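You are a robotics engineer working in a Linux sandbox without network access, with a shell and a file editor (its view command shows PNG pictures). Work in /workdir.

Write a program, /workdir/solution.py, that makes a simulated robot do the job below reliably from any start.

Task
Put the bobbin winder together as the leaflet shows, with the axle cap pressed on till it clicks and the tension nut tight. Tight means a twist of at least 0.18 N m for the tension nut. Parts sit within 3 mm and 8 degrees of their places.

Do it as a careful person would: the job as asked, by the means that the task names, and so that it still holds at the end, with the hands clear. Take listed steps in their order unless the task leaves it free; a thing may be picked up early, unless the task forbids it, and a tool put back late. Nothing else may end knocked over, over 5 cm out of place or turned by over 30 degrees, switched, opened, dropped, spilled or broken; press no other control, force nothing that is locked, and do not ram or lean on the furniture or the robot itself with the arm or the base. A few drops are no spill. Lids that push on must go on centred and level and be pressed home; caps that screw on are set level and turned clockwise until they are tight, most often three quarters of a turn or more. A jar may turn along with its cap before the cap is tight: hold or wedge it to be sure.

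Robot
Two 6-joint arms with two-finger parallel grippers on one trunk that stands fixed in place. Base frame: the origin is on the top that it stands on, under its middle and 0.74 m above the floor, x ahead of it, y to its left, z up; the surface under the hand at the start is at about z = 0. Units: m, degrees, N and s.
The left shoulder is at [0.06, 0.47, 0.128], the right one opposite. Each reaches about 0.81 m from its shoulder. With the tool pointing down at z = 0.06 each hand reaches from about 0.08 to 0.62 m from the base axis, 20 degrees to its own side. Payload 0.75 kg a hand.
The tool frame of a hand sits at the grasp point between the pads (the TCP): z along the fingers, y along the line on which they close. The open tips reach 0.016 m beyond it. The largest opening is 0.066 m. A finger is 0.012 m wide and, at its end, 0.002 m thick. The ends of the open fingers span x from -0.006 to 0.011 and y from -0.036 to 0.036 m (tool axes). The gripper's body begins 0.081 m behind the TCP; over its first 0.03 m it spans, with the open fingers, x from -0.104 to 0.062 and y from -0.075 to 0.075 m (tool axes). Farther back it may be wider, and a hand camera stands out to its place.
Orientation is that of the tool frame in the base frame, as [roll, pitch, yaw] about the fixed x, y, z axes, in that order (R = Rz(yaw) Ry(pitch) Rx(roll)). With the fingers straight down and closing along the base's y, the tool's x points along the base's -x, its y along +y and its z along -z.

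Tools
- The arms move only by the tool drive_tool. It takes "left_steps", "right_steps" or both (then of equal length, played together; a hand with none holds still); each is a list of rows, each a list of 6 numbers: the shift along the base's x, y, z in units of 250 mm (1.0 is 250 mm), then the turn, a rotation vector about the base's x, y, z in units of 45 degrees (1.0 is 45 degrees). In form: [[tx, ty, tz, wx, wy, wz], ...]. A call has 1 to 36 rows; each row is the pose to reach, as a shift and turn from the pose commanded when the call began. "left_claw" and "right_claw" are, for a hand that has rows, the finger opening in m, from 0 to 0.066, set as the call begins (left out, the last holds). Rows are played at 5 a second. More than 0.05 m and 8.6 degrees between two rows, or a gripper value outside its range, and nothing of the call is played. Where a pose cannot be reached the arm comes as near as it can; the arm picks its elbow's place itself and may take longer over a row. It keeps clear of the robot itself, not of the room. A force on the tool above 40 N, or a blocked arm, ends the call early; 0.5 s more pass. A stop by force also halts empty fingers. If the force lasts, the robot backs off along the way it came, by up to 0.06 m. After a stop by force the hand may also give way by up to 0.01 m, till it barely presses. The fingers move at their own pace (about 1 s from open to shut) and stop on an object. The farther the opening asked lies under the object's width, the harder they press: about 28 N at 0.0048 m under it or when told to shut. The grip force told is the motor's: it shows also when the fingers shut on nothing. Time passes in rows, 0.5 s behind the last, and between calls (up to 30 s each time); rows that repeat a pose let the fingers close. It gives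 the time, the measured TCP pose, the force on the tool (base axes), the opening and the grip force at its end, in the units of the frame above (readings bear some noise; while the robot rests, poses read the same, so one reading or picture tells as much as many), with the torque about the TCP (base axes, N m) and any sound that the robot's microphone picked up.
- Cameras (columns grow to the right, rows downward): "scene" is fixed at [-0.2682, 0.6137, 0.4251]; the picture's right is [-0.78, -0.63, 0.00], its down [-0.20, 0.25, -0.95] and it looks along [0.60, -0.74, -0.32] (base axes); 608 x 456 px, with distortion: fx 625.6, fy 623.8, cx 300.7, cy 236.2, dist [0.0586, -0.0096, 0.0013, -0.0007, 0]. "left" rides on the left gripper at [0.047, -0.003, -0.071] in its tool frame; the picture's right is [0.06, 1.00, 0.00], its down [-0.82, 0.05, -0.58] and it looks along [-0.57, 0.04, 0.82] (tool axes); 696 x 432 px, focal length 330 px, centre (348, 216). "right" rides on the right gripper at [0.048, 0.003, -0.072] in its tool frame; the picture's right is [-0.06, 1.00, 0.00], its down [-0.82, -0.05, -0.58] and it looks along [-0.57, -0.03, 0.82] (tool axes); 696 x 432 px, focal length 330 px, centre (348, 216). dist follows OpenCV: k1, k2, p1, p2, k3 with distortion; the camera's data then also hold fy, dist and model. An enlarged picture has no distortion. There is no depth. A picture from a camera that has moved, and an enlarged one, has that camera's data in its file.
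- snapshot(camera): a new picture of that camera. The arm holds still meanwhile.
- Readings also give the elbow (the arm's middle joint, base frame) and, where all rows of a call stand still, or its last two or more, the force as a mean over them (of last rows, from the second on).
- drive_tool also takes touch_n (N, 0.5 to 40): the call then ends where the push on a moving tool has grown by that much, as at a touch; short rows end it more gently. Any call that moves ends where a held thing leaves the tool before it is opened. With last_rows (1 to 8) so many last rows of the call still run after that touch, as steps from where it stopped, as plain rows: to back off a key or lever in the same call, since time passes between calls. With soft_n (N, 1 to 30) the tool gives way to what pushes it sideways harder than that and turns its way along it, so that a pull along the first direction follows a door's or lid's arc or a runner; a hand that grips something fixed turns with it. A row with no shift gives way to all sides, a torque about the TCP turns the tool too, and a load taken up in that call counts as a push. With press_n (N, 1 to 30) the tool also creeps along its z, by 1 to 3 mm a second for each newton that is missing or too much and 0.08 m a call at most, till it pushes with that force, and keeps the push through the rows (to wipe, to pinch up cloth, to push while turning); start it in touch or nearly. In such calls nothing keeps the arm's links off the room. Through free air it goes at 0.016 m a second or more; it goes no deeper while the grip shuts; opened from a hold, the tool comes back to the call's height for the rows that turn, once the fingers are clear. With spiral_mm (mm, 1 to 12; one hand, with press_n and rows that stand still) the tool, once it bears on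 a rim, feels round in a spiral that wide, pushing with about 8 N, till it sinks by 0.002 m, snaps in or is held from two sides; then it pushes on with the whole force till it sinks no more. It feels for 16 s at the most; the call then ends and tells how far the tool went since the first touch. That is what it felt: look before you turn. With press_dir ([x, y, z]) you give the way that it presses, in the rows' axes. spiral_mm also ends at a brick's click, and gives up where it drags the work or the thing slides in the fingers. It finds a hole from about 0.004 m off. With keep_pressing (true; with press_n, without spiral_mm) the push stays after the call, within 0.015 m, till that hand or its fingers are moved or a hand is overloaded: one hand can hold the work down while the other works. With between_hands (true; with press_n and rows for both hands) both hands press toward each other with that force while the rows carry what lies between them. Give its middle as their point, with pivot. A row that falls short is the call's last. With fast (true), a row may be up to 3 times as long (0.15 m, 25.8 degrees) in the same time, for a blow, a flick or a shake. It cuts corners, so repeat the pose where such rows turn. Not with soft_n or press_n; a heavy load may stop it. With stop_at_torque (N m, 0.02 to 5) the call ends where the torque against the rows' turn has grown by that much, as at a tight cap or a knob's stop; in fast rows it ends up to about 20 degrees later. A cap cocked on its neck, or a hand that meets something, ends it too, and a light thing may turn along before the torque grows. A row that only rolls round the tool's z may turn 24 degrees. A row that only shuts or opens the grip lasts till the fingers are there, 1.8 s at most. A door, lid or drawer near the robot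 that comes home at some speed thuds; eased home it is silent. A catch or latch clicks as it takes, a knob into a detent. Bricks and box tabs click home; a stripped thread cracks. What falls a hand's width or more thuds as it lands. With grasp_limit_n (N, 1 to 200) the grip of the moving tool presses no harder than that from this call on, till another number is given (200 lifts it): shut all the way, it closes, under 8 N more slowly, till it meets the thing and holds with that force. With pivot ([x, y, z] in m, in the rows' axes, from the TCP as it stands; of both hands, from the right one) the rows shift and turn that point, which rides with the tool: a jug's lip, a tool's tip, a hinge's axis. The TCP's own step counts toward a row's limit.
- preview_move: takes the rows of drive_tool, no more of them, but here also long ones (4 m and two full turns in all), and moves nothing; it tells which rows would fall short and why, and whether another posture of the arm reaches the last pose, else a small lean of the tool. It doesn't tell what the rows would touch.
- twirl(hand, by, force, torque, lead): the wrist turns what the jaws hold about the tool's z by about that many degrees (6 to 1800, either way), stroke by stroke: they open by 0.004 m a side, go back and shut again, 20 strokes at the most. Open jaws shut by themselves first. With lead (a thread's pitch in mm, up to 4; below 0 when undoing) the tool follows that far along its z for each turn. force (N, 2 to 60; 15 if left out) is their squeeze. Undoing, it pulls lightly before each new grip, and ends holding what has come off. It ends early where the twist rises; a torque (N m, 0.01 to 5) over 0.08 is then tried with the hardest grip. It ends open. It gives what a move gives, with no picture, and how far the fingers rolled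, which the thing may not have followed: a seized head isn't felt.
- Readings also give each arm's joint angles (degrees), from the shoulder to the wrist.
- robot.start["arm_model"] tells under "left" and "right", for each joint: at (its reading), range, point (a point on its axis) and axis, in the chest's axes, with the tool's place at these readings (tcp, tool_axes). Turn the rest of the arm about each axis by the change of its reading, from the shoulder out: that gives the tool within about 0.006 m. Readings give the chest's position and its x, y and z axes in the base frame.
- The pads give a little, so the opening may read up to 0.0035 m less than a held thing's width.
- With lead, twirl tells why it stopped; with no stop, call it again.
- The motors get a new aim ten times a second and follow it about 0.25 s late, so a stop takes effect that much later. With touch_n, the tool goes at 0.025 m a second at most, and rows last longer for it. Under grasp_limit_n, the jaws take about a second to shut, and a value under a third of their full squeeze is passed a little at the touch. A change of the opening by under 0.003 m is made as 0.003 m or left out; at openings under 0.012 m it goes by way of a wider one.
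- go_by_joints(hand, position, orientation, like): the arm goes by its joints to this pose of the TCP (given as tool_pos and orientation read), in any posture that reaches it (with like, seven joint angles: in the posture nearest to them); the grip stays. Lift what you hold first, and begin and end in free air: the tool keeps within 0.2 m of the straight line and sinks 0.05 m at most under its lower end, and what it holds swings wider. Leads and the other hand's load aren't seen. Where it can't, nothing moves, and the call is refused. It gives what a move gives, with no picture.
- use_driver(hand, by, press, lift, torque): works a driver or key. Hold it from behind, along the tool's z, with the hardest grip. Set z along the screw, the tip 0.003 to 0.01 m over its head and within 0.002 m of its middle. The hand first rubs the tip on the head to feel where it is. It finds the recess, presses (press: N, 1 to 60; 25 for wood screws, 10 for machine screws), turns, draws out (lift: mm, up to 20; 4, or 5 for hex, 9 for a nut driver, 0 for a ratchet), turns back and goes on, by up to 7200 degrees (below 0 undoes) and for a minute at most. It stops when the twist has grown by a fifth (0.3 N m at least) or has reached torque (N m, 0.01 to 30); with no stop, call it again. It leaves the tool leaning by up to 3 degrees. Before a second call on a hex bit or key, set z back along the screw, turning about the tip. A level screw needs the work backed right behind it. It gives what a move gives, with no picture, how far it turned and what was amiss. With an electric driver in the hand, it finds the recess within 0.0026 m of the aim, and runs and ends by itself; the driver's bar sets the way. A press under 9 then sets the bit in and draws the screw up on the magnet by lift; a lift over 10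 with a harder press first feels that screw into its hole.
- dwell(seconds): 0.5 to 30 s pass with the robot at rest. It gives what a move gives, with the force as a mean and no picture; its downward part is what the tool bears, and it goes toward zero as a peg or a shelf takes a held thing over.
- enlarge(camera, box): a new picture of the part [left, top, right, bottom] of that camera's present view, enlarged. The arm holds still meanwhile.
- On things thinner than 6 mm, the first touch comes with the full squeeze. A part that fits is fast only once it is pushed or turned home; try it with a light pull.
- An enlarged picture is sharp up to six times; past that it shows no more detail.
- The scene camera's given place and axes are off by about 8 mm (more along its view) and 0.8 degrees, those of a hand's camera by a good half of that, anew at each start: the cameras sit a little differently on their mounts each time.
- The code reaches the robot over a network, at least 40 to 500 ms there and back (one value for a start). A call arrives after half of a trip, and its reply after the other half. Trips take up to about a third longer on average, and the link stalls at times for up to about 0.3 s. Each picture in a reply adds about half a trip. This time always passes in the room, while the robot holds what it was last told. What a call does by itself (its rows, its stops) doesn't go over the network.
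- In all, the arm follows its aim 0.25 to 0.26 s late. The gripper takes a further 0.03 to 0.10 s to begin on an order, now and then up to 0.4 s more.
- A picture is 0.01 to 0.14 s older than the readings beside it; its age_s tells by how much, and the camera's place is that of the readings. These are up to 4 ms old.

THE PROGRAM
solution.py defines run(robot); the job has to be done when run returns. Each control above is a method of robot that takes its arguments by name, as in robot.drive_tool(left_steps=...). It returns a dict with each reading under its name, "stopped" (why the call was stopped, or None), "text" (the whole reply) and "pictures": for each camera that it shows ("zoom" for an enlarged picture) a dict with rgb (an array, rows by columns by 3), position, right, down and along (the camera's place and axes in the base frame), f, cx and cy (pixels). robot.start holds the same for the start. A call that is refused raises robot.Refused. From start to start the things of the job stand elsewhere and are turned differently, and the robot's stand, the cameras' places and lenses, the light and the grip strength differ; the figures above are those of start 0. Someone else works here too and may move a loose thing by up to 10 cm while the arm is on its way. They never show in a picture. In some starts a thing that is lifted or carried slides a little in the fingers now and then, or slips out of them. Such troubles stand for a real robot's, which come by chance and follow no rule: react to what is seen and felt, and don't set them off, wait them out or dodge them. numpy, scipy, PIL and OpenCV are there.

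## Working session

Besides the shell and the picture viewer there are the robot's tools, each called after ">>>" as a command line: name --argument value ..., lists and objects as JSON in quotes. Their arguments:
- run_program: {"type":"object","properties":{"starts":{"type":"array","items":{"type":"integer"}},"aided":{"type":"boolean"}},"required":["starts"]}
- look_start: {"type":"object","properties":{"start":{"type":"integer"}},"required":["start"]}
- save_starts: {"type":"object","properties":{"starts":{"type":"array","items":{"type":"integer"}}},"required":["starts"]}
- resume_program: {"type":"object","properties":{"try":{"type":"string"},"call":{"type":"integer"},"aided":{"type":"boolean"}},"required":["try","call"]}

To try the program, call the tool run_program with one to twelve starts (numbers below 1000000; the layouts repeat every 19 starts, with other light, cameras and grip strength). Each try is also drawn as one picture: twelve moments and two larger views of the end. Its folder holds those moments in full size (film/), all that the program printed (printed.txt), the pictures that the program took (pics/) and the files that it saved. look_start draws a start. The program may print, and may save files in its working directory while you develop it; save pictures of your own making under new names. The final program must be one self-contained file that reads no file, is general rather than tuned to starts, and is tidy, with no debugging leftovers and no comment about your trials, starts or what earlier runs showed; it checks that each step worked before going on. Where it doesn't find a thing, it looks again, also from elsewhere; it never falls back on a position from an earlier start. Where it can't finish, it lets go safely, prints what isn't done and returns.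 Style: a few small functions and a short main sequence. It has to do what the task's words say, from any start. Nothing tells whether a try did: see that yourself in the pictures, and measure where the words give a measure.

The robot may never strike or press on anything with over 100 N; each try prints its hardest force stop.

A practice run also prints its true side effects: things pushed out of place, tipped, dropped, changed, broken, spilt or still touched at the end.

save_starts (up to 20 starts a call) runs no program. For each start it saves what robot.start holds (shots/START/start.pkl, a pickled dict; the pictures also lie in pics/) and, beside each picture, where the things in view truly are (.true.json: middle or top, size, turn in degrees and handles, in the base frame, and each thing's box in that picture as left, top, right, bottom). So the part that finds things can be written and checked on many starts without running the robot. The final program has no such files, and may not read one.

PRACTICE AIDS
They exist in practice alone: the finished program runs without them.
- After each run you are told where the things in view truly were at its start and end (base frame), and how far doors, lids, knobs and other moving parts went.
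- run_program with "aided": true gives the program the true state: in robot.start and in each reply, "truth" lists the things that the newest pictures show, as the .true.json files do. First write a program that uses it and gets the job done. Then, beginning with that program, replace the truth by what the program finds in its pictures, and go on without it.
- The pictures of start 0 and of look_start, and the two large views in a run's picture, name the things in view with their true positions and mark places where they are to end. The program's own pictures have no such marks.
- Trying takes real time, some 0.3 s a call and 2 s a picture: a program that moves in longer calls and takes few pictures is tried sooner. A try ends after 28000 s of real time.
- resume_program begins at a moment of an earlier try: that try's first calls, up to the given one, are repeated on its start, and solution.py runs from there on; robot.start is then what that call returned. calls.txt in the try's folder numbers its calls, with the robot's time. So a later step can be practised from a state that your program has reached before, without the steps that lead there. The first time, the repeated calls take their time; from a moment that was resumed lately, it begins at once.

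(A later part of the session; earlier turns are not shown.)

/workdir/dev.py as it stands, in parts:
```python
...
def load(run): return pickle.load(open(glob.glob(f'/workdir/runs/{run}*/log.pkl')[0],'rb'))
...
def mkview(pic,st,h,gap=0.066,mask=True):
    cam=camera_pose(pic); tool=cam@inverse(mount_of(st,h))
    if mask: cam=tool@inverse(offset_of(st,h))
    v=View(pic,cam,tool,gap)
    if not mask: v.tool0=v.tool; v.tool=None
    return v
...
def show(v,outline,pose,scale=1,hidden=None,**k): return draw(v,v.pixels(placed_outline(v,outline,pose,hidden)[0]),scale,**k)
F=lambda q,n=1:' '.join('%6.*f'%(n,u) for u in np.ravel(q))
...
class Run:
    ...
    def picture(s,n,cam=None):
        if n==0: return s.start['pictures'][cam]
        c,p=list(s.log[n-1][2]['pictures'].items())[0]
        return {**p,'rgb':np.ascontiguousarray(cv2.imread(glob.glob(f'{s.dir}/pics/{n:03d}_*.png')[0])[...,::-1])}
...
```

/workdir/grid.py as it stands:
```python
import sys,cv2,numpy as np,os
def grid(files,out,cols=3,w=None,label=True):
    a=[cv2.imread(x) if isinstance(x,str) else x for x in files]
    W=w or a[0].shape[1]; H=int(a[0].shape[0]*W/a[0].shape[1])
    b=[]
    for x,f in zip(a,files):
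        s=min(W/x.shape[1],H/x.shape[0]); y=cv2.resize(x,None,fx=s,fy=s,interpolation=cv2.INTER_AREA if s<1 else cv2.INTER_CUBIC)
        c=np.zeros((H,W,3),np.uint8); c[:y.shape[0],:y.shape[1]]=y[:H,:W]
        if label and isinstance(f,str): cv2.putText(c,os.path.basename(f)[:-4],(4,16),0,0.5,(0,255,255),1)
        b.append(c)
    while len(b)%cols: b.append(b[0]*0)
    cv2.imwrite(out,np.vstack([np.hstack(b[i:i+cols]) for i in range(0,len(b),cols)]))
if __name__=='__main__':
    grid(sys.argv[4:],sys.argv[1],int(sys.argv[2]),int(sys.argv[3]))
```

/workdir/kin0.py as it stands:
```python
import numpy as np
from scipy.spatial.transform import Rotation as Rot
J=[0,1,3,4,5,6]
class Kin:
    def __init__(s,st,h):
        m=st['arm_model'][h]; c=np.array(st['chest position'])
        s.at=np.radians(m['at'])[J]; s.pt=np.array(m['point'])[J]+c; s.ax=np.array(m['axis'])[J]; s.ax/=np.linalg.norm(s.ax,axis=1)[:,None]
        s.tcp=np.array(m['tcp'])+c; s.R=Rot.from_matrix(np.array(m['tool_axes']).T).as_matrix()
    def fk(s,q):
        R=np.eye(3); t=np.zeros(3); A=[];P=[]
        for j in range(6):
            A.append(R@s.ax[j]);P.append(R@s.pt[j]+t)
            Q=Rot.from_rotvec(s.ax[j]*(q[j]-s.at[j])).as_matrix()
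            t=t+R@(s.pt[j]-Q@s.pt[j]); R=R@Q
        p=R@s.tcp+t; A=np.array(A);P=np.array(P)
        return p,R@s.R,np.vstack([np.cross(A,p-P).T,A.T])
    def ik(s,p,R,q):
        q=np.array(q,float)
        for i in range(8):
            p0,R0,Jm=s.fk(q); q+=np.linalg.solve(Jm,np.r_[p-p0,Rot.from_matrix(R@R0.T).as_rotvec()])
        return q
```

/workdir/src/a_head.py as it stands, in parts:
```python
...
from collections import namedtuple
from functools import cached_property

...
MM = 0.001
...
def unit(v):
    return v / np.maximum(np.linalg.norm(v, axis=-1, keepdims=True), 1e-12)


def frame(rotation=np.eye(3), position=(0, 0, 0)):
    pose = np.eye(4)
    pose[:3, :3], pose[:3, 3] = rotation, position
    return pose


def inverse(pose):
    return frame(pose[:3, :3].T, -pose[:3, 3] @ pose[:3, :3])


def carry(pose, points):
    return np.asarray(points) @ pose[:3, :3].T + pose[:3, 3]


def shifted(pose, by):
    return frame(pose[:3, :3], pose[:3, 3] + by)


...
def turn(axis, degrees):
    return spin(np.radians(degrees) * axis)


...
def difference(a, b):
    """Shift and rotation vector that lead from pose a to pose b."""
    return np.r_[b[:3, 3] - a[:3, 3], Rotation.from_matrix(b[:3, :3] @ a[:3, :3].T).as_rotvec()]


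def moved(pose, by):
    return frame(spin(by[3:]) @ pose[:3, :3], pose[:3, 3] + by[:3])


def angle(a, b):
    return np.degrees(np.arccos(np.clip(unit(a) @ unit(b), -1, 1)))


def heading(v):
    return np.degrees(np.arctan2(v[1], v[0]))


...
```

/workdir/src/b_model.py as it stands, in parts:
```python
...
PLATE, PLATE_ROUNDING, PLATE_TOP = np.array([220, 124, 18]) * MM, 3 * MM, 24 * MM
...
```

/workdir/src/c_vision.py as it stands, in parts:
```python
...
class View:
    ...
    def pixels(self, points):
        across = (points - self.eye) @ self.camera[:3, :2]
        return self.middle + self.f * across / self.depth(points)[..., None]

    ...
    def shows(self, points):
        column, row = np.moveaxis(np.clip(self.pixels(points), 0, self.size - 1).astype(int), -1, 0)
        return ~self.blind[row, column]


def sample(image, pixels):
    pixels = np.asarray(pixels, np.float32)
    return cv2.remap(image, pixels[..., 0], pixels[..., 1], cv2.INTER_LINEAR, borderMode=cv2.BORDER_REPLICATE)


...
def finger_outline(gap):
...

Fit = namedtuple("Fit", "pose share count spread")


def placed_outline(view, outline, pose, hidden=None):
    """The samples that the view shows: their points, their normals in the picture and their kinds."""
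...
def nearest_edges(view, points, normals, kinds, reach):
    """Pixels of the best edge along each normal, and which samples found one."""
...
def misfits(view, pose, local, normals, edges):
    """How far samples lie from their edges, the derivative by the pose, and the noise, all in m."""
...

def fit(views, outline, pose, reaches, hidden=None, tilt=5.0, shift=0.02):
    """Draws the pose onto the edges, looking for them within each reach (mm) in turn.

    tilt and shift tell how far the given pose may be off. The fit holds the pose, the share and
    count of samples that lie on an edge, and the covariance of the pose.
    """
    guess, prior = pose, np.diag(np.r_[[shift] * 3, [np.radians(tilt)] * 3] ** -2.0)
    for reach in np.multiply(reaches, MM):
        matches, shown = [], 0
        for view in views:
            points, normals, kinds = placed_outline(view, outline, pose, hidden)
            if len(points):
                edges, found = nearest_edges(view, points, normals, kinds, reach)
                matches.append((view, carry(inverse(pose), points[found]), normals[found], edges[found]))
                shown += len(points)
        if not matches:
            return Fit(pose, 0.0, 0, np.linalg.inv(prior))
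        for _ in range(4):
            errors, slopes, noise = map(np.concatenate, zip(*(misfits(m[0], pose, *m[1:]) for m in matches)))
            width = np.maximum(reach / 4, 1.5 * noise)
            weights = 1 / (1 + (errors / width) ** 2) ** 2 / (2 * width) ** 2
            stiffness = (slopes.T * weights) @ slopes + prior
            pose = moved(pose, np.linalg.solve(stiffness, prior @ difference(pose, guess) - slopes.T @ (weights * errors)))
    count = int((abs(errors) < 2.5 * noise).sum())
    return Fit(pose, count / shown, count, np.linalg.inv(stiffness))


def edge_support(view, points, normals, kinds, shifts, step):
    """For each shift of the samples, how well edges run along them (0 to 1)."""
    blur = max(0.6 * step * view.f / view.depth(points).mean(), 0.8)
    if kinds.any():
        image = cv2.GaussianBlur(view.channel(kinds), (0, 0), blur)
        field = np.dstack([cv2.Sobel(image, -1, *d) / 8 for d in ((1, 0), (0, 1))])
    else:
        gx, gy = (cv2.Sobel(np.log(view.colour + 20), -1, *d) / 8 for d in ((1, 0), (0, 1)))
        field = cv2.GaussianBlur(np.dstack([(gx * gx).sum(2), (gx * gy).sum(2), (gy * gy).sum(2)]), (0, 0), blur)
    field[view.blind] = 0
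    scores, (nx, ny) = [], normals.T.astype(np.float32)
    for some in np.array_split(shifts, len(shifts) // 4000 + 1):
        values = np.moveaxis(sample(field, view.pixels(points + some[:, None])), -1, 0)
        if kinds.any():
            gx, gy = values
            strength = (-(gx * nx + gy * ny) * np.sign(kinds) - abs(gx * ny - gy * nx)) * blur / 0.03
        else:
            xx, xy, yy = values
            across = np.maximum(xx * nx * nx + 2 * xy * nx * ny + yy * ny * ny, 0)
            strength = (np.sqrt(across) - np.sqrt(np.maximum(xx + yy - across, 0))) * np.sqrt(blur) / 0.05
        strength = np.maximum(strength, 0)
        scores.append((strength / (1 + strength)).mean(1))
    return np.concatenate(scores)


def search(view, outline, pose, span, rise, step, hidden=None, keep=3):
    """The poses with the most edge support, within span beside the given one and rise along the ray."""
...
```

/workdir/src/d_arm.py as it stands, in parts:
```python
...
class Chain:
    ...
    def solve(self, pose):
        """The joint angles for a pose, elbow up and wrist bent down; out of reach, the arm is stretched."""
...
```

```bash
cd /workdir && cat build.py devtail.py dev.py main_survey.py
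```

```text
import sys,glob
# build.py final | dev | main_x.py
mode=sys.argv[1]
s=''.join(open(f).read() for f in sorted(glob.glob('src/[a-y]_*.py')))
s+=open(mode).read() if mode.endswith('.py') else open('src/z_run.py').read()
if mode=='final': s=''.join(l for l in s.splitlines(True) if not l.strip().startswith('dbg('))
else: s+=open('devtail.py').read()
open('solution.py','w').write(s); compile(s,'solution.py','exec'); print(len(s.splitlines()),'lines')


# ================================================================ development wrapper (not part of the final program)
import pickle as _pickle, traceback as _tb, time as _time
_LOG, _TRACE = [], []
_view_init = View.__init__
def _init(self, picture, *a, **k):
    _view_init(self, picture, *a, **k); self.call = picture.get("call", 0); self.cam_name = picture.get("cam_name")
View.__init__ = _init
def _plain(x):
    if isinstance(x, View): return dict(view=x.call, cam=x.cam_name, camera=x.camera, tool=x.tool, gap=x.gap, f=x.f, middle=x.middle)
    if isinstance(x, Part): return "part:" + x.name
    if isinstance(x, Arm): return "arm:" + x.name
    if isinstance(x, dict): return {_plain(k) if isinstance(k, Part) else k: _plain(v) for k, v in x.items()}
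    if isinstance(x, (list, tuple)): return [_plain(v) for v in x]
    if isinstance(x, (np.ndarray, float, int, str, bool, type(None), np.generic)): return x
    return str(type(x))
def _traced(name):
    f = globals().get(name)
    if f is None: return
    def g(*a, **k):
        t = _time.process_time(); r = f(*a, **k)
        _TRACE.append((name, len(_LOG), _plain(a), _plain(k), _plain(r), _time.process_time() - t)); return r
    globals()[name] = g
for _n in ("fit_part", "fit_base", "fit_held", "find_base", "spot_parts"): _traced(_n)
class _Robot:
    def __init__(s, r):
        s._r = r; s.start = r.start; s.Refused = r.Refused
        for c, p in r.start["pictures"].items(): p["cam_name"] = c
    def __getattr__(s, n):
        def call(**k):
            r = getattr(s._r, n)(**k)
            for c, p in r.get("pictures", {}).items(): p["call"] = len(_LOG) + 1; p["cam_name"] = c
            _LOG.append((n, k, {**r, "pictures": {c: {a: b for a, b in p.items() if a != "rgb"} for c, p in r.get("pictures", {}).items()}}))
            return r
        return call
def F(q, n=1): return ' '.join('%.*f' % (n, u) for u in np.ravel(q))
def dbg(*a): print("  [%d]" % len(_LOG), *a)
_run = run
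def run(robot):
    try: _run(_Robot(robot))
    except Exception: print(_tb.format_exc())
    finally: _pickle.dump((robot.start, _LOG, _TRACE), open("log.pkl", "wb"))
import glob,pickle,os
exec(''.join(open(f).read() for f in sorted(glob.glob('/workdir/src/[a-y]_*.py'))))
from grid import grid
def load(run): return pickle.load(open(glob.glob(f'/workdir/runs/{run}*/log.pkl')[0],'rb'))
def rpose(r,h): return frame(Rotation.from_euler('xyz',r[h+'_orientation'],degrees=True).as_matrix(),r[h+'_tool_pos'])
def mount_of(st,h):
    m=st['arm_model'][h]
    return inverse(frame(Rotation.from_matrix(np.array(m['tool_axes']).T).as_matrix(),st[h+'_tool_pos']))@camera_pose(st['pictures'][h])
_off={}
def offset_of(st,h):
    key=(id(st),h)
    if key not in _off:
        v=mkview(st['pictures'][h],st,h,st[h+'_finger_gap'],False); rows=finger_outline(v.gap)
        f=max((fit([v],lambda e:rows,p,(3,2,1,.6,.6),tilt=.4) for p in search(v,lambda e:rows,v.tool0,0.016,0.028,0.0008)),key=lambda f:f.count)
        _off[key]=(inverse(v.camera)@f.pose,st,f.share)
    return _off[key][0]
def mkview(pic,st,h,gap=0.066,mask=True):
    cam=camera_pose(pic); tool=cam@inverse(mount_of(st,h))
    if mask: cam=tool@inverse(offset_of(st,h))
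    v=View(pic,cam,tool,gap)
    if not mask: v.tool0=v.tool; v.tool=None
    return v
def draw(v,pts,scale=1,col=(0,0,255),im=None):
    if im is None: im=cv2.resize(v.rgb[...,::-1],None,fx=scale,fy=scale,interpolation=cv2.INTER_CUBIC)
    for p in pts:
        if np.all(abs(p)<3000): cv2.circle(im,tuple(((p+.5)*scale*16-8).astype(int)),14,col,-1,cv2.LINE_AA,4)
    return im
def show(v,outline,pose,scale=1,hidden=None,**k): return draw(v,v.pixels(placed_outline(v,outline,pose,hidden)[0]),scale,**k)
F=lambda q,n=1:' '.join('%6.*f'%(n,u) for u in np.ravel(q))
def dbg(*a): pass
class Run:
    def __init__(s,name):
        s.dir=sorted(glob.glob(f'/workdir/runs/{name}*'))[0] if not os.path.isdir(name) else name
        s.start,s.log,s.trace=pickle.load(open(s.dir+'/log.pkl','rb'))
    def picture(s,n,cam=None):
        if n==0: return s.start['pictures'][cam]
        c,p=list(s.log[n-1][2]['pictures'].items())[0]
        return {**p,'rgb':np.ascontiguousarray(cv2.imread(glob.glob(f'{s.dir}/pics/{n:03d}_*.png')[0])[...,::-1])}
    def view(s,d):
        v=View(s.picture(d['view'],d['cam']),d['camera'],d['tool'],d['gap']); v.call=d['view']; return v
    def revive(s,x):
        if isinstance(x,dict) and 'view' in x: return s.view(x)
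        if isinstance(x,dict): return {s.revive(k):s.revive(v) for k,v in x.items()}
        if isinstance(x,str) and x.startswith('part:'): return [p for p in PARTS if p.name==x[5:]][0]
        if isinstance(x,list): return [s.revive(v) for v in x]
        return x
LOOKS = ((0.34, 0.2, 0.31, 180, 30), (0.26, 0.2, 0.31, 180, 25), (0.32, 0.2, 0.31, 180, -5), (0.26, 0.2, 0.31, 180, -15))
def run(robot):
    T = {t['name']: t for t in robot.start['truth']}
    c = np.array(T['winder base']['centre'])
    arms = [Arm(robot, "left"), Arm(robot, "right")]
    for a in arms: a.follow(a.sweep(frame(pointing_down(a.side * -90), (0.32, a.side * 0.3, 0.28))))
    for a in arms:
        for x, y, z, yaw, lean in LOOKS:
            a.follow(a.sweep(frame(pointing_down(yaw, lean), (x, a.side * y, z)))); a.look()
        for yaw, lean in ((-135, 25), (-45, -5)):
            R = pointing_down(a.side * yaw, lean); d = R @ turn(Y, -22) @ Z
            P = frame(R, c - 0.22 * d - R @ a.mount[:3, 3])
            a.follow(a.sweep(P)); a.look()
        P = frame(pointing_down(a.side * -60), (0.28, a.side * 0.1, 0.16)); a.follow(a.sweep(P))
        for d in ((0, 0, -.03), (.002, -.001, -.005), (-.001, .001, -.002)):
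            P = shifted(P, np.array(d)); e = []
            for k in range(4):
                a.settle(P, 0.0003, 1); e.append(F(difference(a.pose, P)[:3] * 1e3))
            dbg(a.name, ' | '.join(e))
        a.follow(a.sweep(frame(pointing_down(a.side * -90), (0.32, a.side * 0.3, 0.28))))
```

View /workdir/start0/pics/000_scene.png

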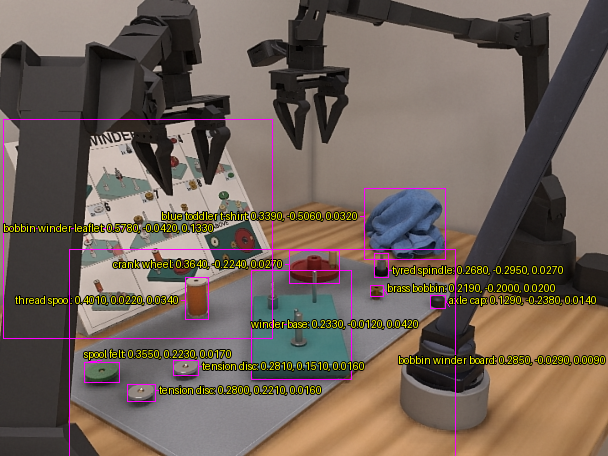

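```bash
cd /workdir && ls runs runs/013_start0 runs/013_start0/pics && python3 -c "
from dev import *
r=Run('013_start0')
for t in r.start['truth']: print(t)
print(r.start['arm_model'])
for k,v in r.log[3][2].items():
    if k not in('truth','pictures'): print(k,v)
" && cat an12b.py && cat grid.py
```

```text
runs:
002_start1
003_start10
004_start10
005_start10
006_start10
007_start8
008_start3
009_start17
010_start3
011_start3
012_start17
012_start22
012_start3
013_start0
013_start1
014_start3

runs/013_start0:
calls.txt
film
film.png
log.pkl
pics
printed.txt
solution.py

runs/013_start0/pics:
000_left.json
000_left.png
000_right.json
000_right.png
000_scene.json
000_scene.png
005_left.json
005_left.png
007_left.json
007_left.png
010_left.json
010_left.png
012_left.json
012_left.png
015_left.json
015_left.png
017_left.json
017_left.png
036_right.json
036_right.png
038_right.json
038_right.png
041_right.json
041_right.png
043_right.json
043_right.png
045_right.json
045_right.png
048_right.json
048_right.png
{'name': 'winder base', 'centre': [0.233, -0.012, 0.042], 'size': [0.22, 0.125, 0.072], 'yaw': 132.0, 'tilt': 0, 'foot_top_z': [0.006, 0.078]}
{'name': 'crank wheel', 'centre': [0.364, -0.224, 0.027], 'size': [0.09, 0.09, 0.042], 'yaw': -129.0, 'tilt': 0, 'foot_top_z': [0.006, 0.048]}
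{'name': 'tyred spindle', 'centre': [0.268, -0.295, 0.027], 'size': [0.025, 0.025, 0.041], 'yaw': 55.0, 'tilt': 0, 'foot_top_z': [0.006, 0.047]}
{'name': 'brass bobbin', 'centre': [0.219, -0.2, 0.02], 'size': [0.02, 0.019, 0.012], 'yaw': -89.0, 'tilt': 0, 'foot_top_z': [0.014, 0.026]}
{'name': 'tension disc', 'centre': [0.28, 0.221, 0.016], 'size': [0.03, 0.029, 0.004], 'yaw': -89.0, 'tilt': 0, 'foot_top_z': [0.014, 0.018]}
{'name': 'tension disc', 'centre': [0.281, 0.151, 0.016], 'size': [0.03, 0.029, 0.004], 'yaw': -89.0, 'tilt': 0, 'foot_top_z': [0.014, 0.018]}
{'name': 'spool felt', 'centre': [0.355, 0.223, 0.017], 'size': [0.04, 0.038, 0.005], 'yaw': -89.0, 'tilt': 0, 'foot_top_z': [0.014, 0.019]}
{'name': 'thread spool', 'centre': [0.401, 0.022, 0.034], 'size': [0.031, 0.029, 0.056], 'yaw': -130.0, 'tilt': 0, 'foot_top_z': [0.006, 0.062]}
{'name': 'axle cap', 'centre': [0.129, -0.238, 0.014], 'size': [0.022, 0.022, 0.016], 'yaw': 19.0, 'tilt': 0, 'foot_top_z': [0.006, 0.022]}
{'name': 'tension nut', 'centre': [0.388, 0.303, 0.008], 'size': [0.026, 0.026, 0.015], 'yaw': 83.0, 'tilt': 0, 'foot_top_z': [0.0, 0.015]}
{'name': 'bobbin winder board', 'centre': [0.285, -0.029, 0.009], 'size': [0.6, 0.33, 0.018], 'yaw': -89.0, 'tilt': 0, 'foot_top_z': [0.0, 0.018]}
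{'name': 'bobbin winder leaflet', 'centre': [0.578, -0.042, 0.133], 'size': [0.42, 0.193, 0.265], 'yaw': -88.0, 'tilt': 0, 'foot_top_z': [0.0, 0.265]}
{'name': 'blue toddler t-shirt', 'centre': [0.339, -0.506, 0.032], 'corners': [[0.24, -0.471, 0.002], [0.41, -0.606, 0.004], [0.44, -0.557, 0.004], [0.292, -0.389, 0.008]], 'top_z': 0.111, 'own_corners': [[0.418, -0.501, 0.001], [0.346, -0.51, 0.001], [0.29, -0.408, 0.001], [0.394, -0.583, 0.001]], 'lies_open': 0.2, 'neck': [0.255, -0.483, 0.005]}
{'left': {'at': [53.96, 28.69, 0.0, 46.33, 0.07, 106.45, 53.42], 'range': [[-175.0, 175.0], [-104.0, 70.0], [0.0, 0.0], [2.0, 178.0], [-175.0, 175.0], [-105.0, 126.0], [-175.0, 175.0]], 'point': [[0.06, 0.47, -0.048], [0.06, 0.47, 0.0], [0.06, 0.47, 0.0], [0.1755, 0.3113, 0.2346], [0.2892, 0.1551, 0.2863], [0.346, 0.077, 0.3121], [0.3443, 0.0791, 0.2074]], 'axis': [[0.0, 0.0, -1.0], [0.8086, 0.5884, 0.0], [0.0, 0.0, 0.0], [0.8086, 0.5884, 0.0], [-0.5684, 0.7811, -0.2584], [0.8088, 0.5881, -0.0012], [0.016, -0.02, 0.9997]], 'slides': [False, False, False, False, False, False, False], 'tcp': [0.3429, 0.081, 0.1125], 'tool_axes': [[-0.9998, 0.0087, 0.0154], [0.009, 0.9998, 0.0199], [-0.0152, 0.02, -0.9997]]}, 'right': {'at': [50.72, 11.33, 0.0, 67.38, 0.06, 102.53, 50.4], 'range': [[-175.0, 175.0], [-104.0, 70.0], [0.0, 0.0], [2.0, 178.0], [-175.0, 175.0], [-105.0, 126.0], [-175.0, 175.0]], 'point': [[0.06, -0.47, -0.048], [0.06, -0.47, 0.0], [0.06, -0.47, 0.0], [0.1343, -0.3792, 0.2825], [0.2584, -0.2274, 0.3217], [0.3205, -0.1514, 0.3412], [0.319, -0.1531, 0.2365]], 'axis': [[0.0, 0.0, 1.0], [-0.7741, 0.6331, 0.0], [0.0, 0.0, 0.0], [-0.7741, 0.6331, 0.0], [0.6208, 0.7591, 0.1958], [-0.7742, 0.6329, 0.0011], [-0.0145, -0.016, -0.9998]], 'slides': [False, False, False, False, False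, False, False], 'tcp': [0.3177, -0.1546, 0.1415], 'tool_axes': [[-0.9999, -0.005, 0.0138], [-0.0053, 0.9999, -0.0159], [-0.0137, -0.016, -0.9998]]}}
stopped None
text taken
taken 
from dev import *
from kin0 import Kin
D=pickle.load(open('X12.pkl','rb'))
for mode in ('off','off+mount','off+mount+sag'):
  print(mode)
  for run,(am,ch,B,obs) in D.items():
    for h in ('right','left'):
        K=Kin({'arm_model':am,'chest position':ch},h); O=[o for o in obs if o[0]==h]
        def model(x,q,tool):
            p,R,J=K.fk(q)
            dq=x[:6].copy()
            if 'sag' in mode:
                tq=-J[2]; dq[1]+=x[12]*(tq[1]+0); dq[2]+=x[13]*tq[2]; dq[3]+=x[14]*tq[3]
            p2,R2,_=K.fk(q+dq); T=frame(R2,p2)@inverse(frame(R,p))@tool
            return T@frame(spin(x[9:12]),x[6:9]) if 'mount' in mode else T
        def res(x,raw=False):
            Bx=moved(B,np.r_[x[15:17],0,0,0,x[17]])
            r=np.array([difference(model(x,q,tool),Bx@inverse(f[0])@tool) for _,q,tool,f in O])
            if raw: return r
            return np.r_[(r/np.r_[[.0005]*3,[.004]*3]).ravel(),x[:6]/.05,x[6:9]/.001,x[9:12]/.01,x[12:15]/.1,x[15:17]/.0005,x[17]/.006]
        s=least_squares(res,np.zeros(18),x_scale=.01); r=res(s.x,True)
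        print(run[4:].ljust(8),h[0],F(np.degrees(s.x[:6])),'|',F(s.x[6:9]*1e3),F(np.degrees(s.x[9:12])),'|',F(np.degrees(s.x[12:15])),'| rms',F(r.std(0)[:3]*1e3,2),F(np.degrees(r.std(0)[3:]),2))
import sys,cv2,numpy as np,os
def grid(files,out,cols=3,w=None,label=True):
    a=[cv2.imread(x) if isinstance(x,str) else x for x in files]
    W=w or a[0].shape[1]; H=int(a[0].shape[0]*W/a[0].shape[1])
    b=[]
    for x,f in zip(a,files):
        s=min(W/x.shape[1],H/x.shape[0]); y=cv2.resize(x,None,fx=s,fy=s,interpolation=cv2.INTER_AREA if s<1 else cv2.INTER_CUBIC)
        c=np.zeros((H,W,3),np.uint8); c[:y.shape[0],:y.shape[1]]=y[:H,:W]
        if label and isinstance(f,str): cv2.putText(c,os.path.basename(f)[:-4],(4,16),0,0.5,(0,255,255),1)
        b.append(c)
    while len(b)%cols: b.append(b[0]*0)
    cv2.imwrite(out,np.vstack([np.hstack(b[i:i+cols]) for i in range(0,len(b),cols)]))
if __name__=='__main__':
    grid(sys.argv[4:],sys.argv[1],int(sys.argv[2]),int(sys.argv[3]))
```

```bash
cd /workdir && python3 grid.py v/a.png 3 640 runs/013_start0/pics/0{05,07,10,12,15,17,36,38,41,43,45,48}_*.png && python3 -c "
import json,glob,numpy as np
for s in range(19):
    T={}
    for f in glob.glob(f'shots/{s}/**/*.true.json',recursive=True):
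        d=json.load(open(f)); d=d if isinstance(d,list) else d.get('things',d)
        for t in d: T.setdefault(t['name'],t)
    o=[]
    for n in ('bobbin winder board','winder base','tyred spindle','crank wheel','axle cap','tension nut','thread spool'):
        t=T.get(n)
        o.append(n.split()[-1][:4]+(' %4d %4d'%(t['centre'][0]*1e3,t['centre'][1]*1e3) if t else '   ?    ? ')+(' y%4d'%t['yaw'] if t and n in('winder base','crank wheel') else '')+(' z%d'%(t['foot_top_z'][0]*1e3) if t and n.split()[-1] in('nut','cap','spindle','wheel','spool') else ''))
    print('%2d'%s,' | '.join(o))
"; ls shots/0 shots/0/*
```

```text
 0 boar  285  -29 | base  233  -12 y 132 | spin  268 -295 z6 | whee  364 -224 y-129 z6 | cap  129 -238 z6 | nut  388  303 z0 | spoo  401   22 z6
 1 boar  242  -22 | base  242  -22 y -90 | spin  145  -77 z6 | whee  359 -246 y  90 z6 | cap   45  -90 z0 | nut   ?    ?  | spoo  347  -81 z6
 2 boar  242  -22 | base  283 -104 y-179 | spin  136  -29 z6 | whee  287 -232 y -90 z6 | cap  107 -347 z0 | nut  112  108 z6 | spoo  329   84 z6
 3 boar  292  -22 | base  292  -22 y -90 | spin  183  -88 z6 | whee  372 -238 y-110 z6 | cap  197  -11 z6 | nut  153  124 z6 | spoo  426  203 z6
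 4 boar  242   28 | base  242   28 y -90 | spin  109   71 z6 | whee  279 -167 y 150 z6 | cap   70 -305 z0 | nut  194  308 z6 | spoo  390   38 z6
 5 boar  292  -72 | base  297 -107 y 177 | spin  141 -158 z6 | whee  361 -259 y   8 z6 | cap   90 -223 z0 | nut  227  263 z0 | spoo  394   10 z6
 6 boar  243  -56 | base  243  -56 y -90 | spin  118 -183 z6 | whee  275 -272 y-112 z6 | cap  112 -317 z6 | nut  386  234 z6 | spoo  366   -9 z6
 7 boar  292  -72 | base  292  -72 y -90 | spin   77 -250 z0 | whee  363 -283 y  46 z6 | cap  183  -94 z6 | nut  447  -48 z6 | spoo  416  -91 z6
 8 boar  236   29 | base  213   19 y 180 | spin   89 -266 z6 | whee  341 -159 y -89 z6 | cap   86 -201 z6 | nut  399  274 z-6 | spoo  184  157 z6
 9 boar   ?    ?  | base  256   64 y  18 | spin   88  -17 z6 | whee  339 -189 y -70 z6 | cap   98 -147 z6 | nut  163  292 z6 | spoo  309  -91 z6
10 boar  242  -22 | base  205   15 y -24 | spin  158 -306 z6 | whee  330 -166 y -90 z6 | cap   82 -215 z6 | nut  183  316 z0 | spoo  383   31 z6
11 boar  242   28 | base  242   28 y -90 | spin   89 -215 z6 | whee  342 -187 y -56 z6 | cap  104 -328 z0 | nut  266  352 z0 | spoo  356  106 z6
12 boar  342  -22 | base  311   35 y 164 | spin  227 -250 z6 | whee  431 -250 y 161 z6 | cap  102  -49 z0 | nut  288  270 z6 | spoo  480  106 z6
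13 boar  292  -22 | base  232   -2 y 179 | spin  146 -187 z6 | whee  362 -236 y 143 z6 | cap   41 -154 z0 | nut  213   99 z6 | spoo  399   47 z6
14 boar  342   28 | base  415   42 y  83 | spin  161 -105 z0 | whee  412 -183 y-131 z6 | cap  250  -16 z6 | nut  243   97 z6 | spoo  298  135 z6
15 boar  286   24 | base  258   64 y 168 | spin  141  -88 z6 | whee  320 -171 y  11 z6 | cap  196 -255 z6 | nut  445  299 z6 | spoo  413   49 z6
16 boar  242  -22 | base  284  -18 y   4 | spin   ?    ?  | whee  295 -210 y-177 z6 | cap  126 -287 z6 | nut  385  307 z0 | spoo  173  155 z6
17 boar  292  -72 | base  292  -72 y -90 | spin  195  -85 z6 | whee  363 -245 y  94 z6 | cap  196  -42 z6 | nut  269  225 z6 | spoo  419  -48 z6
18 boar  292   28 | base  292   28 y -90 | spin  236 -212 z6 | whee  364 -164 y  74 z6 | cap  109 -104 z0 | nut  140  142 z6 | spoo  417  156 z6
shots/0/start.pkl

shots/0:
pics
start.pkl

shots/0/pics:
000_left.json
000_left.png
000_left.true.json
000_right.json
000_right.png
000_right.true.json
000_scene.json
000_scene.png
000_scene.true.json
```

View /workdir/v/a.png

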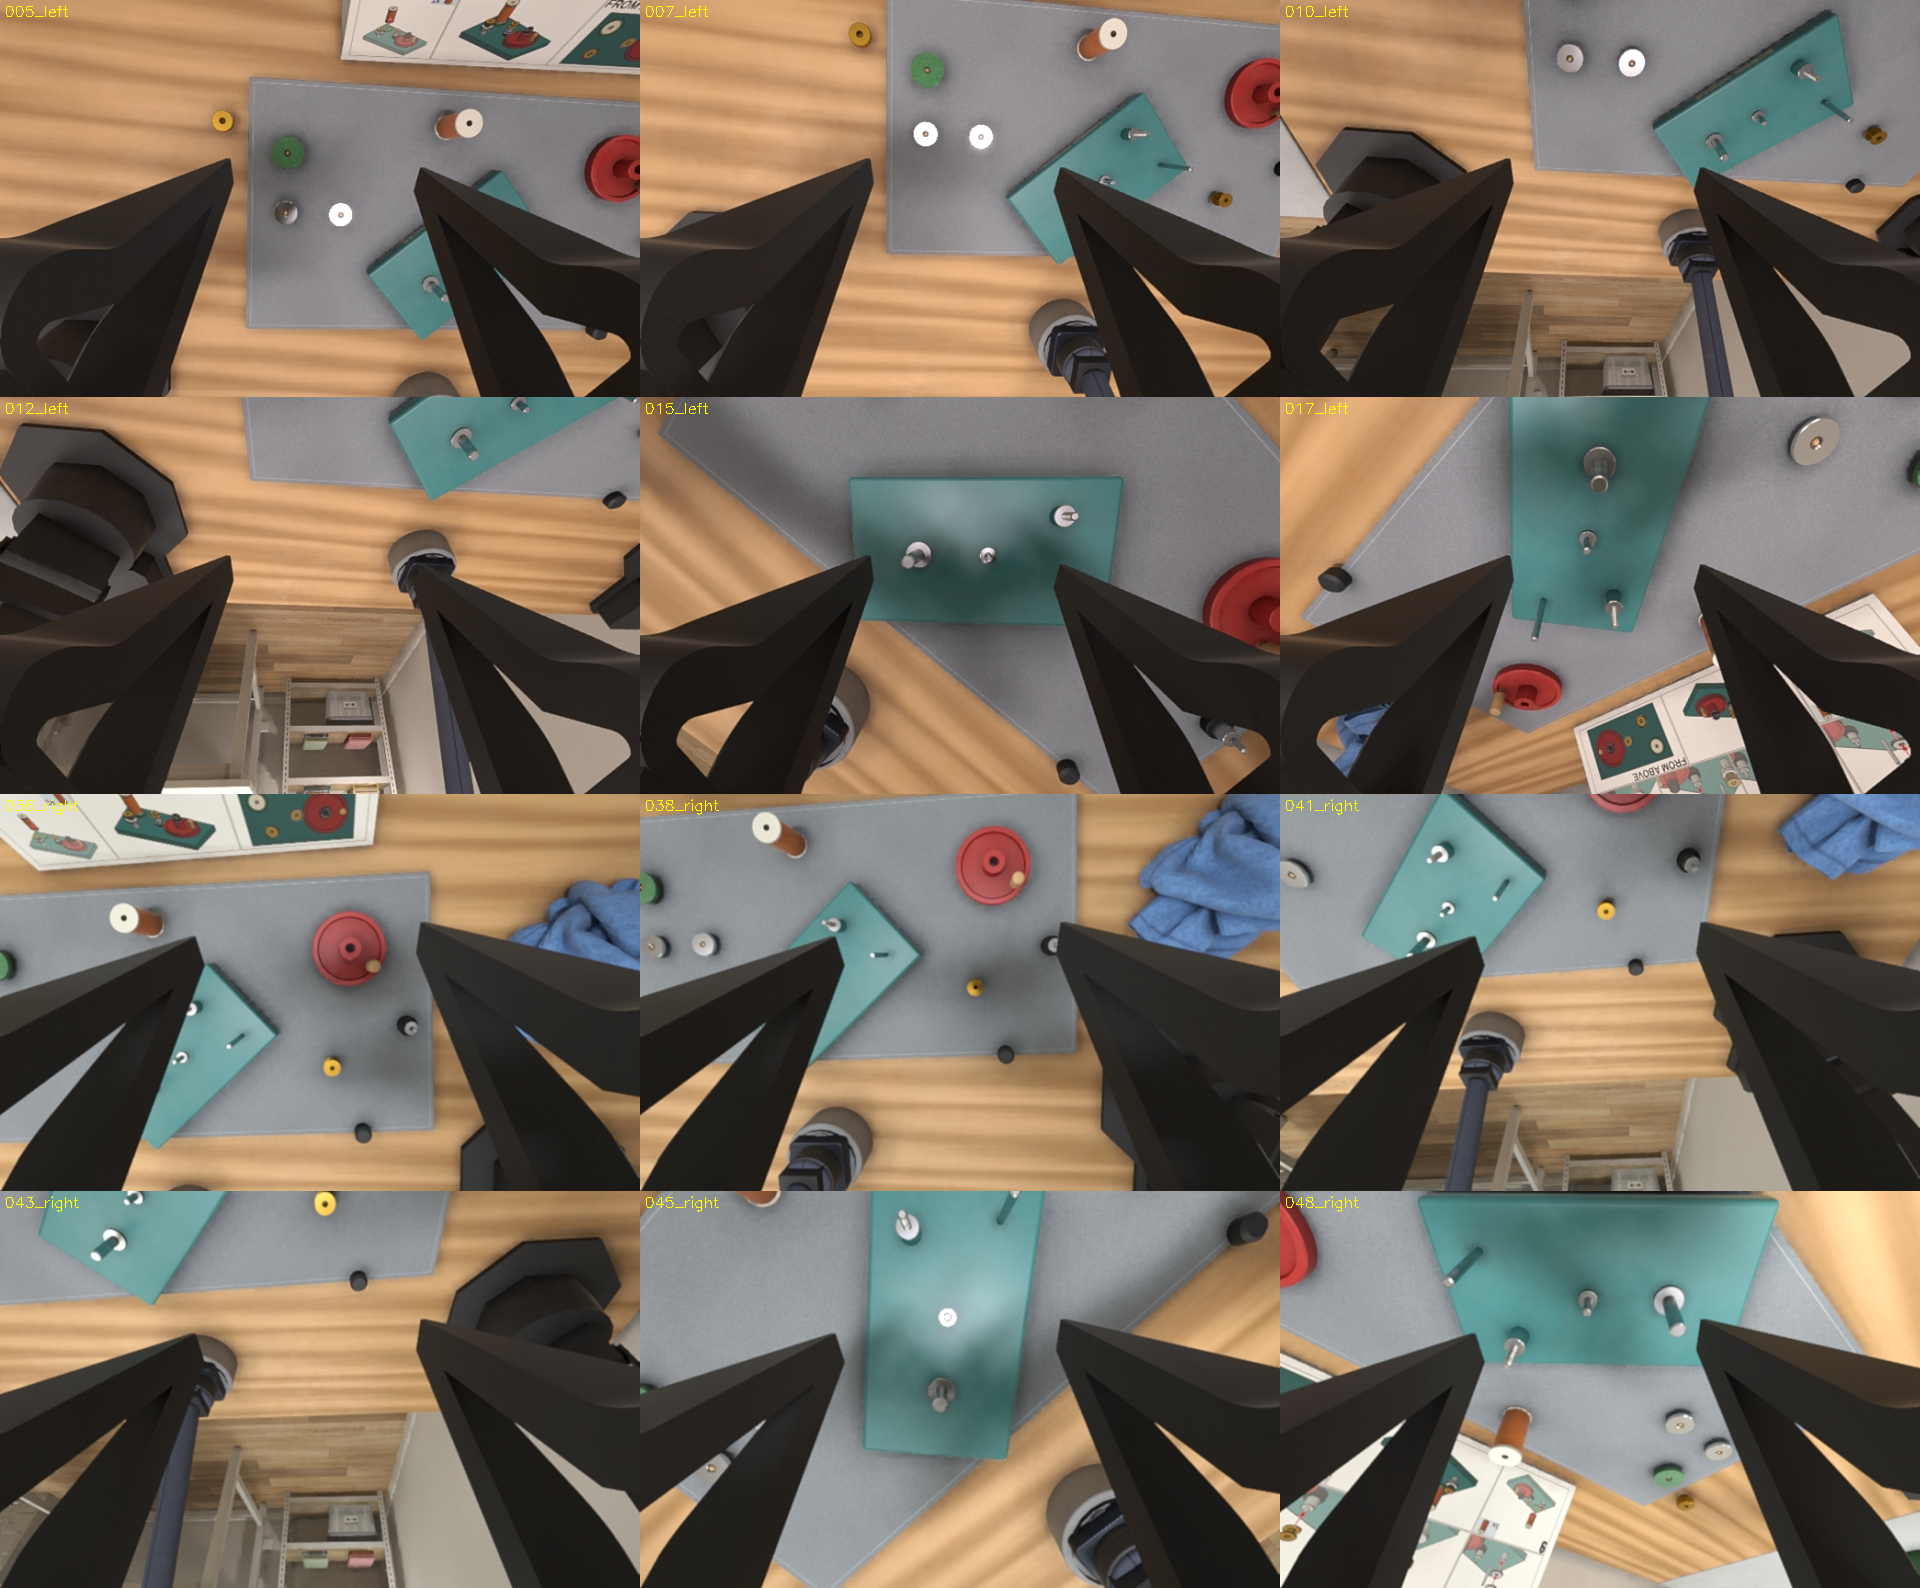

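```bash
cd /workdir && python3 - <<'EOF'
import re
s=open('src/c_vision.py').read()
old=s[s.index('def fit(views'):s.index('def edge_support')]
new='''def fit(views, outline, pose, reaches, guess, shift, tilt, hidden=None):
    """Draws the pose onto the edges, looking for them within each reach (mm) in turn.

    shift and tilt tell how far the guess may be off. The fit holds the pose, the share and count
    of the samples that lie on an edge, and the covariance of the pose.
    """
    prior = np.diag(np.r_[shift * np.ones(3), np.radians(tilt) * np.ones(3)] ** -2.0)
    for reach in np.multiply(reaches, MM):
        matches, shown = [], 0
        for view in views:
            points, normals, kinds = placed_outline(view, outline, pose, hidden)
            if len(points):
                edges, found = nearest_edges(view, points, normals, kinds, reach)
                matches.append((view, carry(inverse(pose), points[found]), normals[found], edges[found]))
                shown += len(points)
        if not matches:
            return Fit(pose, 0.0, 0, np.linalg.inv(prior))
        for _ in range(4):
            errors, slopes, noise = map(np.concatenate, zip(*(misfits(m[0], pose, *m[1:]) for m in matches)))
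            width = np.maximum(reach / 4, 1.5 * noise)
            weights = 1 / (1 + (errors / width) ** 2) ** 2 / (2 * width) ** 2
            stiffness = (slopes.T * weights) @ slopes + prior
            pose = moved(pose, np.linalg.solve(stiffness, prior @ difference(pose, guess) - slopes.T @ (weights * errors)))
    count = int((abs(errors) < 2.5 * noise).sum())
    return Fit(pose, count / shown, count, np.linalg.inv(stiffness))


def best_of(fits):
    return max(fits, key=lambda found: found.count * found.share ** 0.5, default=NO_FIT)


'''
s=s.replace(old,new).replace('''Fit = namedtuple("Fit", "pose share count spread")
''','''Fit = namedtuple("Fit", "pose share count spread")
NO_FIT = Fit(np.eye(4), 0.0, 0, np.eye(6))
''')
s=s.rstrip('\n')+'''


def fit_fingers(view, tool, gap):
    rows = finger_outline(gap)
    return best_of(fit([view], lambda eye: rows, pose, (3, 2, 1, 0.6, 0.6), pose, 0.02, 0.4)
                   for pose in search(view, lambda eye: rows, tool, 0.016, 0.028, 0.0008))


def fit_base(views, guess, shift, tilt, fitted=(), hidden=None):
    """The winder base, near a guess that is off by about that shift and tilt."""
    outline = partial(base_outline, fitted=fitted)
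    starts, reaches = [guess], (3, 2, 1, 0.6, 0.6)
    if shift > 3 * MM:
        starts += search(views[0], outline, guess, 2.5 * shift, 2 * shift, 0.003, hidden, keep=2)
        reaches = (8, 6, 4) + reaches
    return best_of(fit(views, outline, start, reaches, guess, shift, tilt, hidden) for start in starts)


def find_base(view):
    """The winder base, looked for all round the biggest teal patch."""
    grid = np.stack(np.meshgrid(np.arange(0, 0.6, 0.004), np.arange(-0.4, 0.4, 0.004), [PLATE_TOP]), -1)[:, :, 0]
    teal = (sample(view.teal, view.pixels(grid)) > 0.12) & view.shows(grid)
    count, patches, stats, _ = cv2.connectedComponentsWithStats(cv2.erode(teal.astype(np.uint8), np.ones((5, 5))))
    if count < 2 or stats[1:, cv2.CC_STAT_AREA].max() < 250:
        return NO_FIT
    middle = grid[patches == 1 + stats[1:, cv2.CC_STAT_AREA].argmax()].mean(0)
    found = best_of(fit_base([view], frame(turn(Z, yaw), middle), 0.02, 5.0) for yaw in range(0, 180, 12))
    return best_of(fit_base([view], found.pose @ frame(turn(Z, yaw)), 3 * MM, 1.0) for yaw in (0, 180))


def fit_part(view, part, guess, shift, tilt, hidden=None):
    """A part, near a guess that is off by about that shift (one figure, or one for each axis) and tilt."""
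    outline, step = partial(part_outline, part), max(part.radius / 22, 0.8 * MM)

    def fitted(start):
        return fit([view], outline, start, (2, 1.5, 1, 0.6, 0.4), guess, shift, tilt, hidden)

    found = best_of(map(fitted, [guess] + search(view, outline, guess, 2.5 * np.max(shift), 2 * np.min(shift), step, hidden)))
    ray = unit(found.pose[:3, 3] - view.eye)
    return best_of([found] + [fitted(shifted(found.pose, k * MM * ray)) for k in (-8, -4, 4, 8)])


'''
open('src/c_vision.py','w').write(s)
s=open('src/a_head.py').read().replace('from functools import cached_property','from functools import cached_property, partial')
open('src/a_head.py','w').write(s)
s=open('dev.py').read()
s=s.replace("rows=finger_outline(v.gap)\n        f=max((fit([v],lambda e:rows,p,(3,2,1,.6,.6),tilt=.4) for p in search(v,lambda e:rows,v.tool0,0.016,0.028,0.0008)),key=lambda f:f.count)","f=fit_fingers(v,v.tool0,v.gap)")
open('dev.py','w').write(s)
EOF
cat > t2.py <<'EOF'
from dev import *
import time
class FR:
    def __init__(s,st): s.start=st
for name in ('013_start0','013_start1'):
    r=Run(name); T={t['name']:t for t in r.start['truth']}; print(name,T['winder base']['centre'],T['winder base']['yaw'])
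    for n,(c,k,rep) in enumerate(r.log,1):
        if c=='snapshot':
            h=k['camera']; v=mkview(r.picture(n),r.start,h)
            t=time.time(); f=find_base(v)
            print(n,h,F(f.pose[:3,3]*1e3),F([heading(f.pose[:3,0]),angle(f.pose[:3,2],Z)]),F(f.share,2),f.count,F(time.time()-t))
EOF
python3 t2.py
```

```text
013_start0 [0.233, -0.012, 0.042] 132.0Traceback (most recent call last):
  File "/workdir/t2.py", line 9, in <module>
    h=k['camera']; v=mkview(r.picture(n),r.start,h)
                            ~~~~~~~~~^^^
  File "/workdir/dev.py", line 37, in picture
    return {**p,'rgb':np.ascontiguousarray(cv2.imread(glob.glob(f'{s.dir}/pics/{n:03d}_*.png')[0])[...,::-1])}
                                                      ~~~~~~~~~~~~~~~~~~~~~~~~~~~~~~~~~~~~~~~~^^^
IndexError: list index out of range
```

```bash
cd /workdir && head -20 runs/013_start0/calls.txt; python3 -c "
from dev import *
r=Run('013_start0')
print([(n,c[0]) for n,c in enumerate(r.log,1)][:20])
print(r.log[1][2]['text'])
"
```

```text
1 3.4 s drive_tool
2 7.0 s drive_tool
3 10.6 s drive_tool
4 10.7 s snapshot
5 12.0 s drive_tool
6 12.1 s snapshot
7 13.7 s drive_tool
8 13.8 s snapshot
9 14.9 s drive_tool
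10 15.0 s snapshot
11 17.5 s drive_tool
12 17.6 s snapshot
13 21.6 s drive_tool
14 21.7 s snapshot
15 23.2 s drive_tool
16 24.4 s drive_tool
17 25.2 s drive_tool
18 26.0 s drive_tool
19 26.8 s drive_tool
20 27.6 s drive_tool
[(1, 'drive_tool'), (2, 'drive_tool'), (3, 'drive_tool'), (4, 'snapshot'), (5, 'drive_tool'), (6, 'snapshot'), (7, 'drive_tool'), (8, 'snapshot'), (9, 'drive_tool'), (10, 'snapshot'), (11, 'drive_tool'), (12, 'snapshot'), (13, 'drive_tool'), (14, 'snapshot'), (15, 'drive_tool'), (16, 'drive_tool'), (17, 'drive_tool'), (18, 'drive_tool'), (19, 'drive_tool'), (20, 'drive_tool')]
clock: 7.0
left_tool_pos: [0.3197, 0.3002, 0.285]
left_orientation: [-178.3, 0.4, 90.2]
left_ft_force: [4.4, -5.3, 4.2]
left_wrist_torque: [0.01, 0.11, 0.13]
left_finger_gap: 0.0659
left_grasp_force: 0.1
left_joint angles: [32.4, -7.7, 0.0, 87.8, 1.2, 101.1, -57.2]
left_elbow: [0.0761, 0.46, 0.433]
right_tool_pos: [0.3186, -0.3006, 0.2825]
right_orientation: [178.4, 0.3, -89.9]
right_ft_force: [4.0, 4.3, 2.1]
right_wrist_torque: [0.01, -0.04, -0.12]
right_finger_gap: 0.0659
right_grasp_force: 0.0
right_joint angles: [32.5, -8.0, 0.0, 88.6, 1.1, 100.6, -57.4]
right_elbow: [0.0749, -0.461, 0.4329]
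right joints allow a turn about the tool's z of: [230.0, -110.0]
chest position: [0.0001, 0.0, 0.1279]
chest axes: [[1.0, 0.0, 0.0], [0.0, 1.0, 0.0], [0.0, 0.0, 1.0]]
```

```bash
cd /workdir && python3 - <<'EOF'
s=open('dev.py').read()
s=s.replace("s.start,s.log,s.trace=pickle.load(open(s.dir+'/log.pkl','rb'))","s.start,s.log,s.trace=pickle.load(open(s.dir+'/log.pkl','rb'))\n        fs=sorted((f for f in glob.glob(s.dir+'/pics/*.png') if not os.path.basename(f).startswith('000')),key=lambda f:int(os.path.basename(f).split('_')[0]))\n        ns=[n for n,c in enumerate(s.log,1) if c[2]['pictures']]; s.files=dict(zip(ns,fs))\n        if len(ns)!=len(fs): print('picture count',len(ns),len(fs))")
s=s.replace("glob.glob(f'{s.dir}/pics/{n:03d}_*.png')[0]","s.files[n]")
open('dev.py','w').write(s)
EOF
python3 t2.py
```

```text
013_start0 [0.233, -0.012, 0.042] 132.0
4 left    0.0    0.0    0.0    0.0    0.0   0.00 0    0.0
6 left  239.4    3.5   16.5  130.9    2.9   0.90 157    1.0
8 left  229.1    3.1   14.4  130.0    2.2   0.94 287    1.0
10 left  231.7    1.4   14.9  130.2    1.9   0.98 184    0.9
12 left  236.3   -7.1   27.2  131.1    2.0   0.90 296    1.0
14 left  239.9   -9.5   25.9  129.6    2.5   0.94 300    1.0
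30 right  230.4  -18.0   24.1  130.5    2.3   0.99 158    0.9
32 right  230.9  -23.5   18.3  130.4    1.9   0.95 104    1.0
34 right  224.3  -18.8   29.8  131.6    2.5   0.96 264    0.9
36 right  223.2  -22.6   26.1  131.7    2.5   0.93 177    0.9
38 right  235.0  -23.3   25.6  130.6    1.8   0.90 294    1.1
40 right  235.1  -25.5   21.7  130.6    2.4   0.87 252    1.1
013_start1 [0.242, -0.022, 0.042] -90.0
4 left  209.5   70.2   50.2   -2.6    1.7   0.30 67    0.9
6 left    0.0    0.0    0.0    0.0    0.0   0.00 0    0.0
8 left  222.7   -2.6   32.2   83.9    0.4   0.33 83    0.9
10 left  221.2  -16.0   31.9   82.7    2.6   0.51 103    0.9
12 left  234.4  -20.8   24.6  -95.6    2.0   0.81 286    1.0
14 left  239.5  -12.5   27.4   83.9    0.2   0.42 110    1.0
30 right  264.7 -132.5   24.0   90.3    4.1   0.30 89    0.9
32 right  266.8  -23.5   25.2  -89.9    3.9   0.97 195    0.9
34 right  268.2  -25.4   18.9   89.3    5.7   0.42 118    0.9
36 right    0.0    0.0    0.0    0.0    0.0   0.00 0    0.0
38 right  256.5  -15.2   26.7  -89.6    4.5   0.88 290    1.1
40 right  258.4   -7.4   22.6   87.1    8.4   0.37 110    1.0
```

```bash
cd /workdir && cat > t3.py <<'EOF'
from dev import *
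r=Run('013_start1'); ims=[]
for n in (4,6,8,10,14,30,34,36,40):
    h=r.log[n-1][1]['camera']; v=mkview(r.picture(n),r.start,h); f=find_base(v)
    im=show(v,base_outline,f.pose) if f.count else v.rgb[...,::-1].copy()
    m=(v.teal>0.12).astype(np.uint8); cv2.drawContours(im,cv2.findContours(m,cv2.RETR_LIST,cv2.CHAIN_APPROX_NONE)[0],-1,(255,0,255),1)
    ims.append(im)
grid(ims,'v/a.png',3,560)
EOF
python3 t3.py
```

```text
(no output)
```

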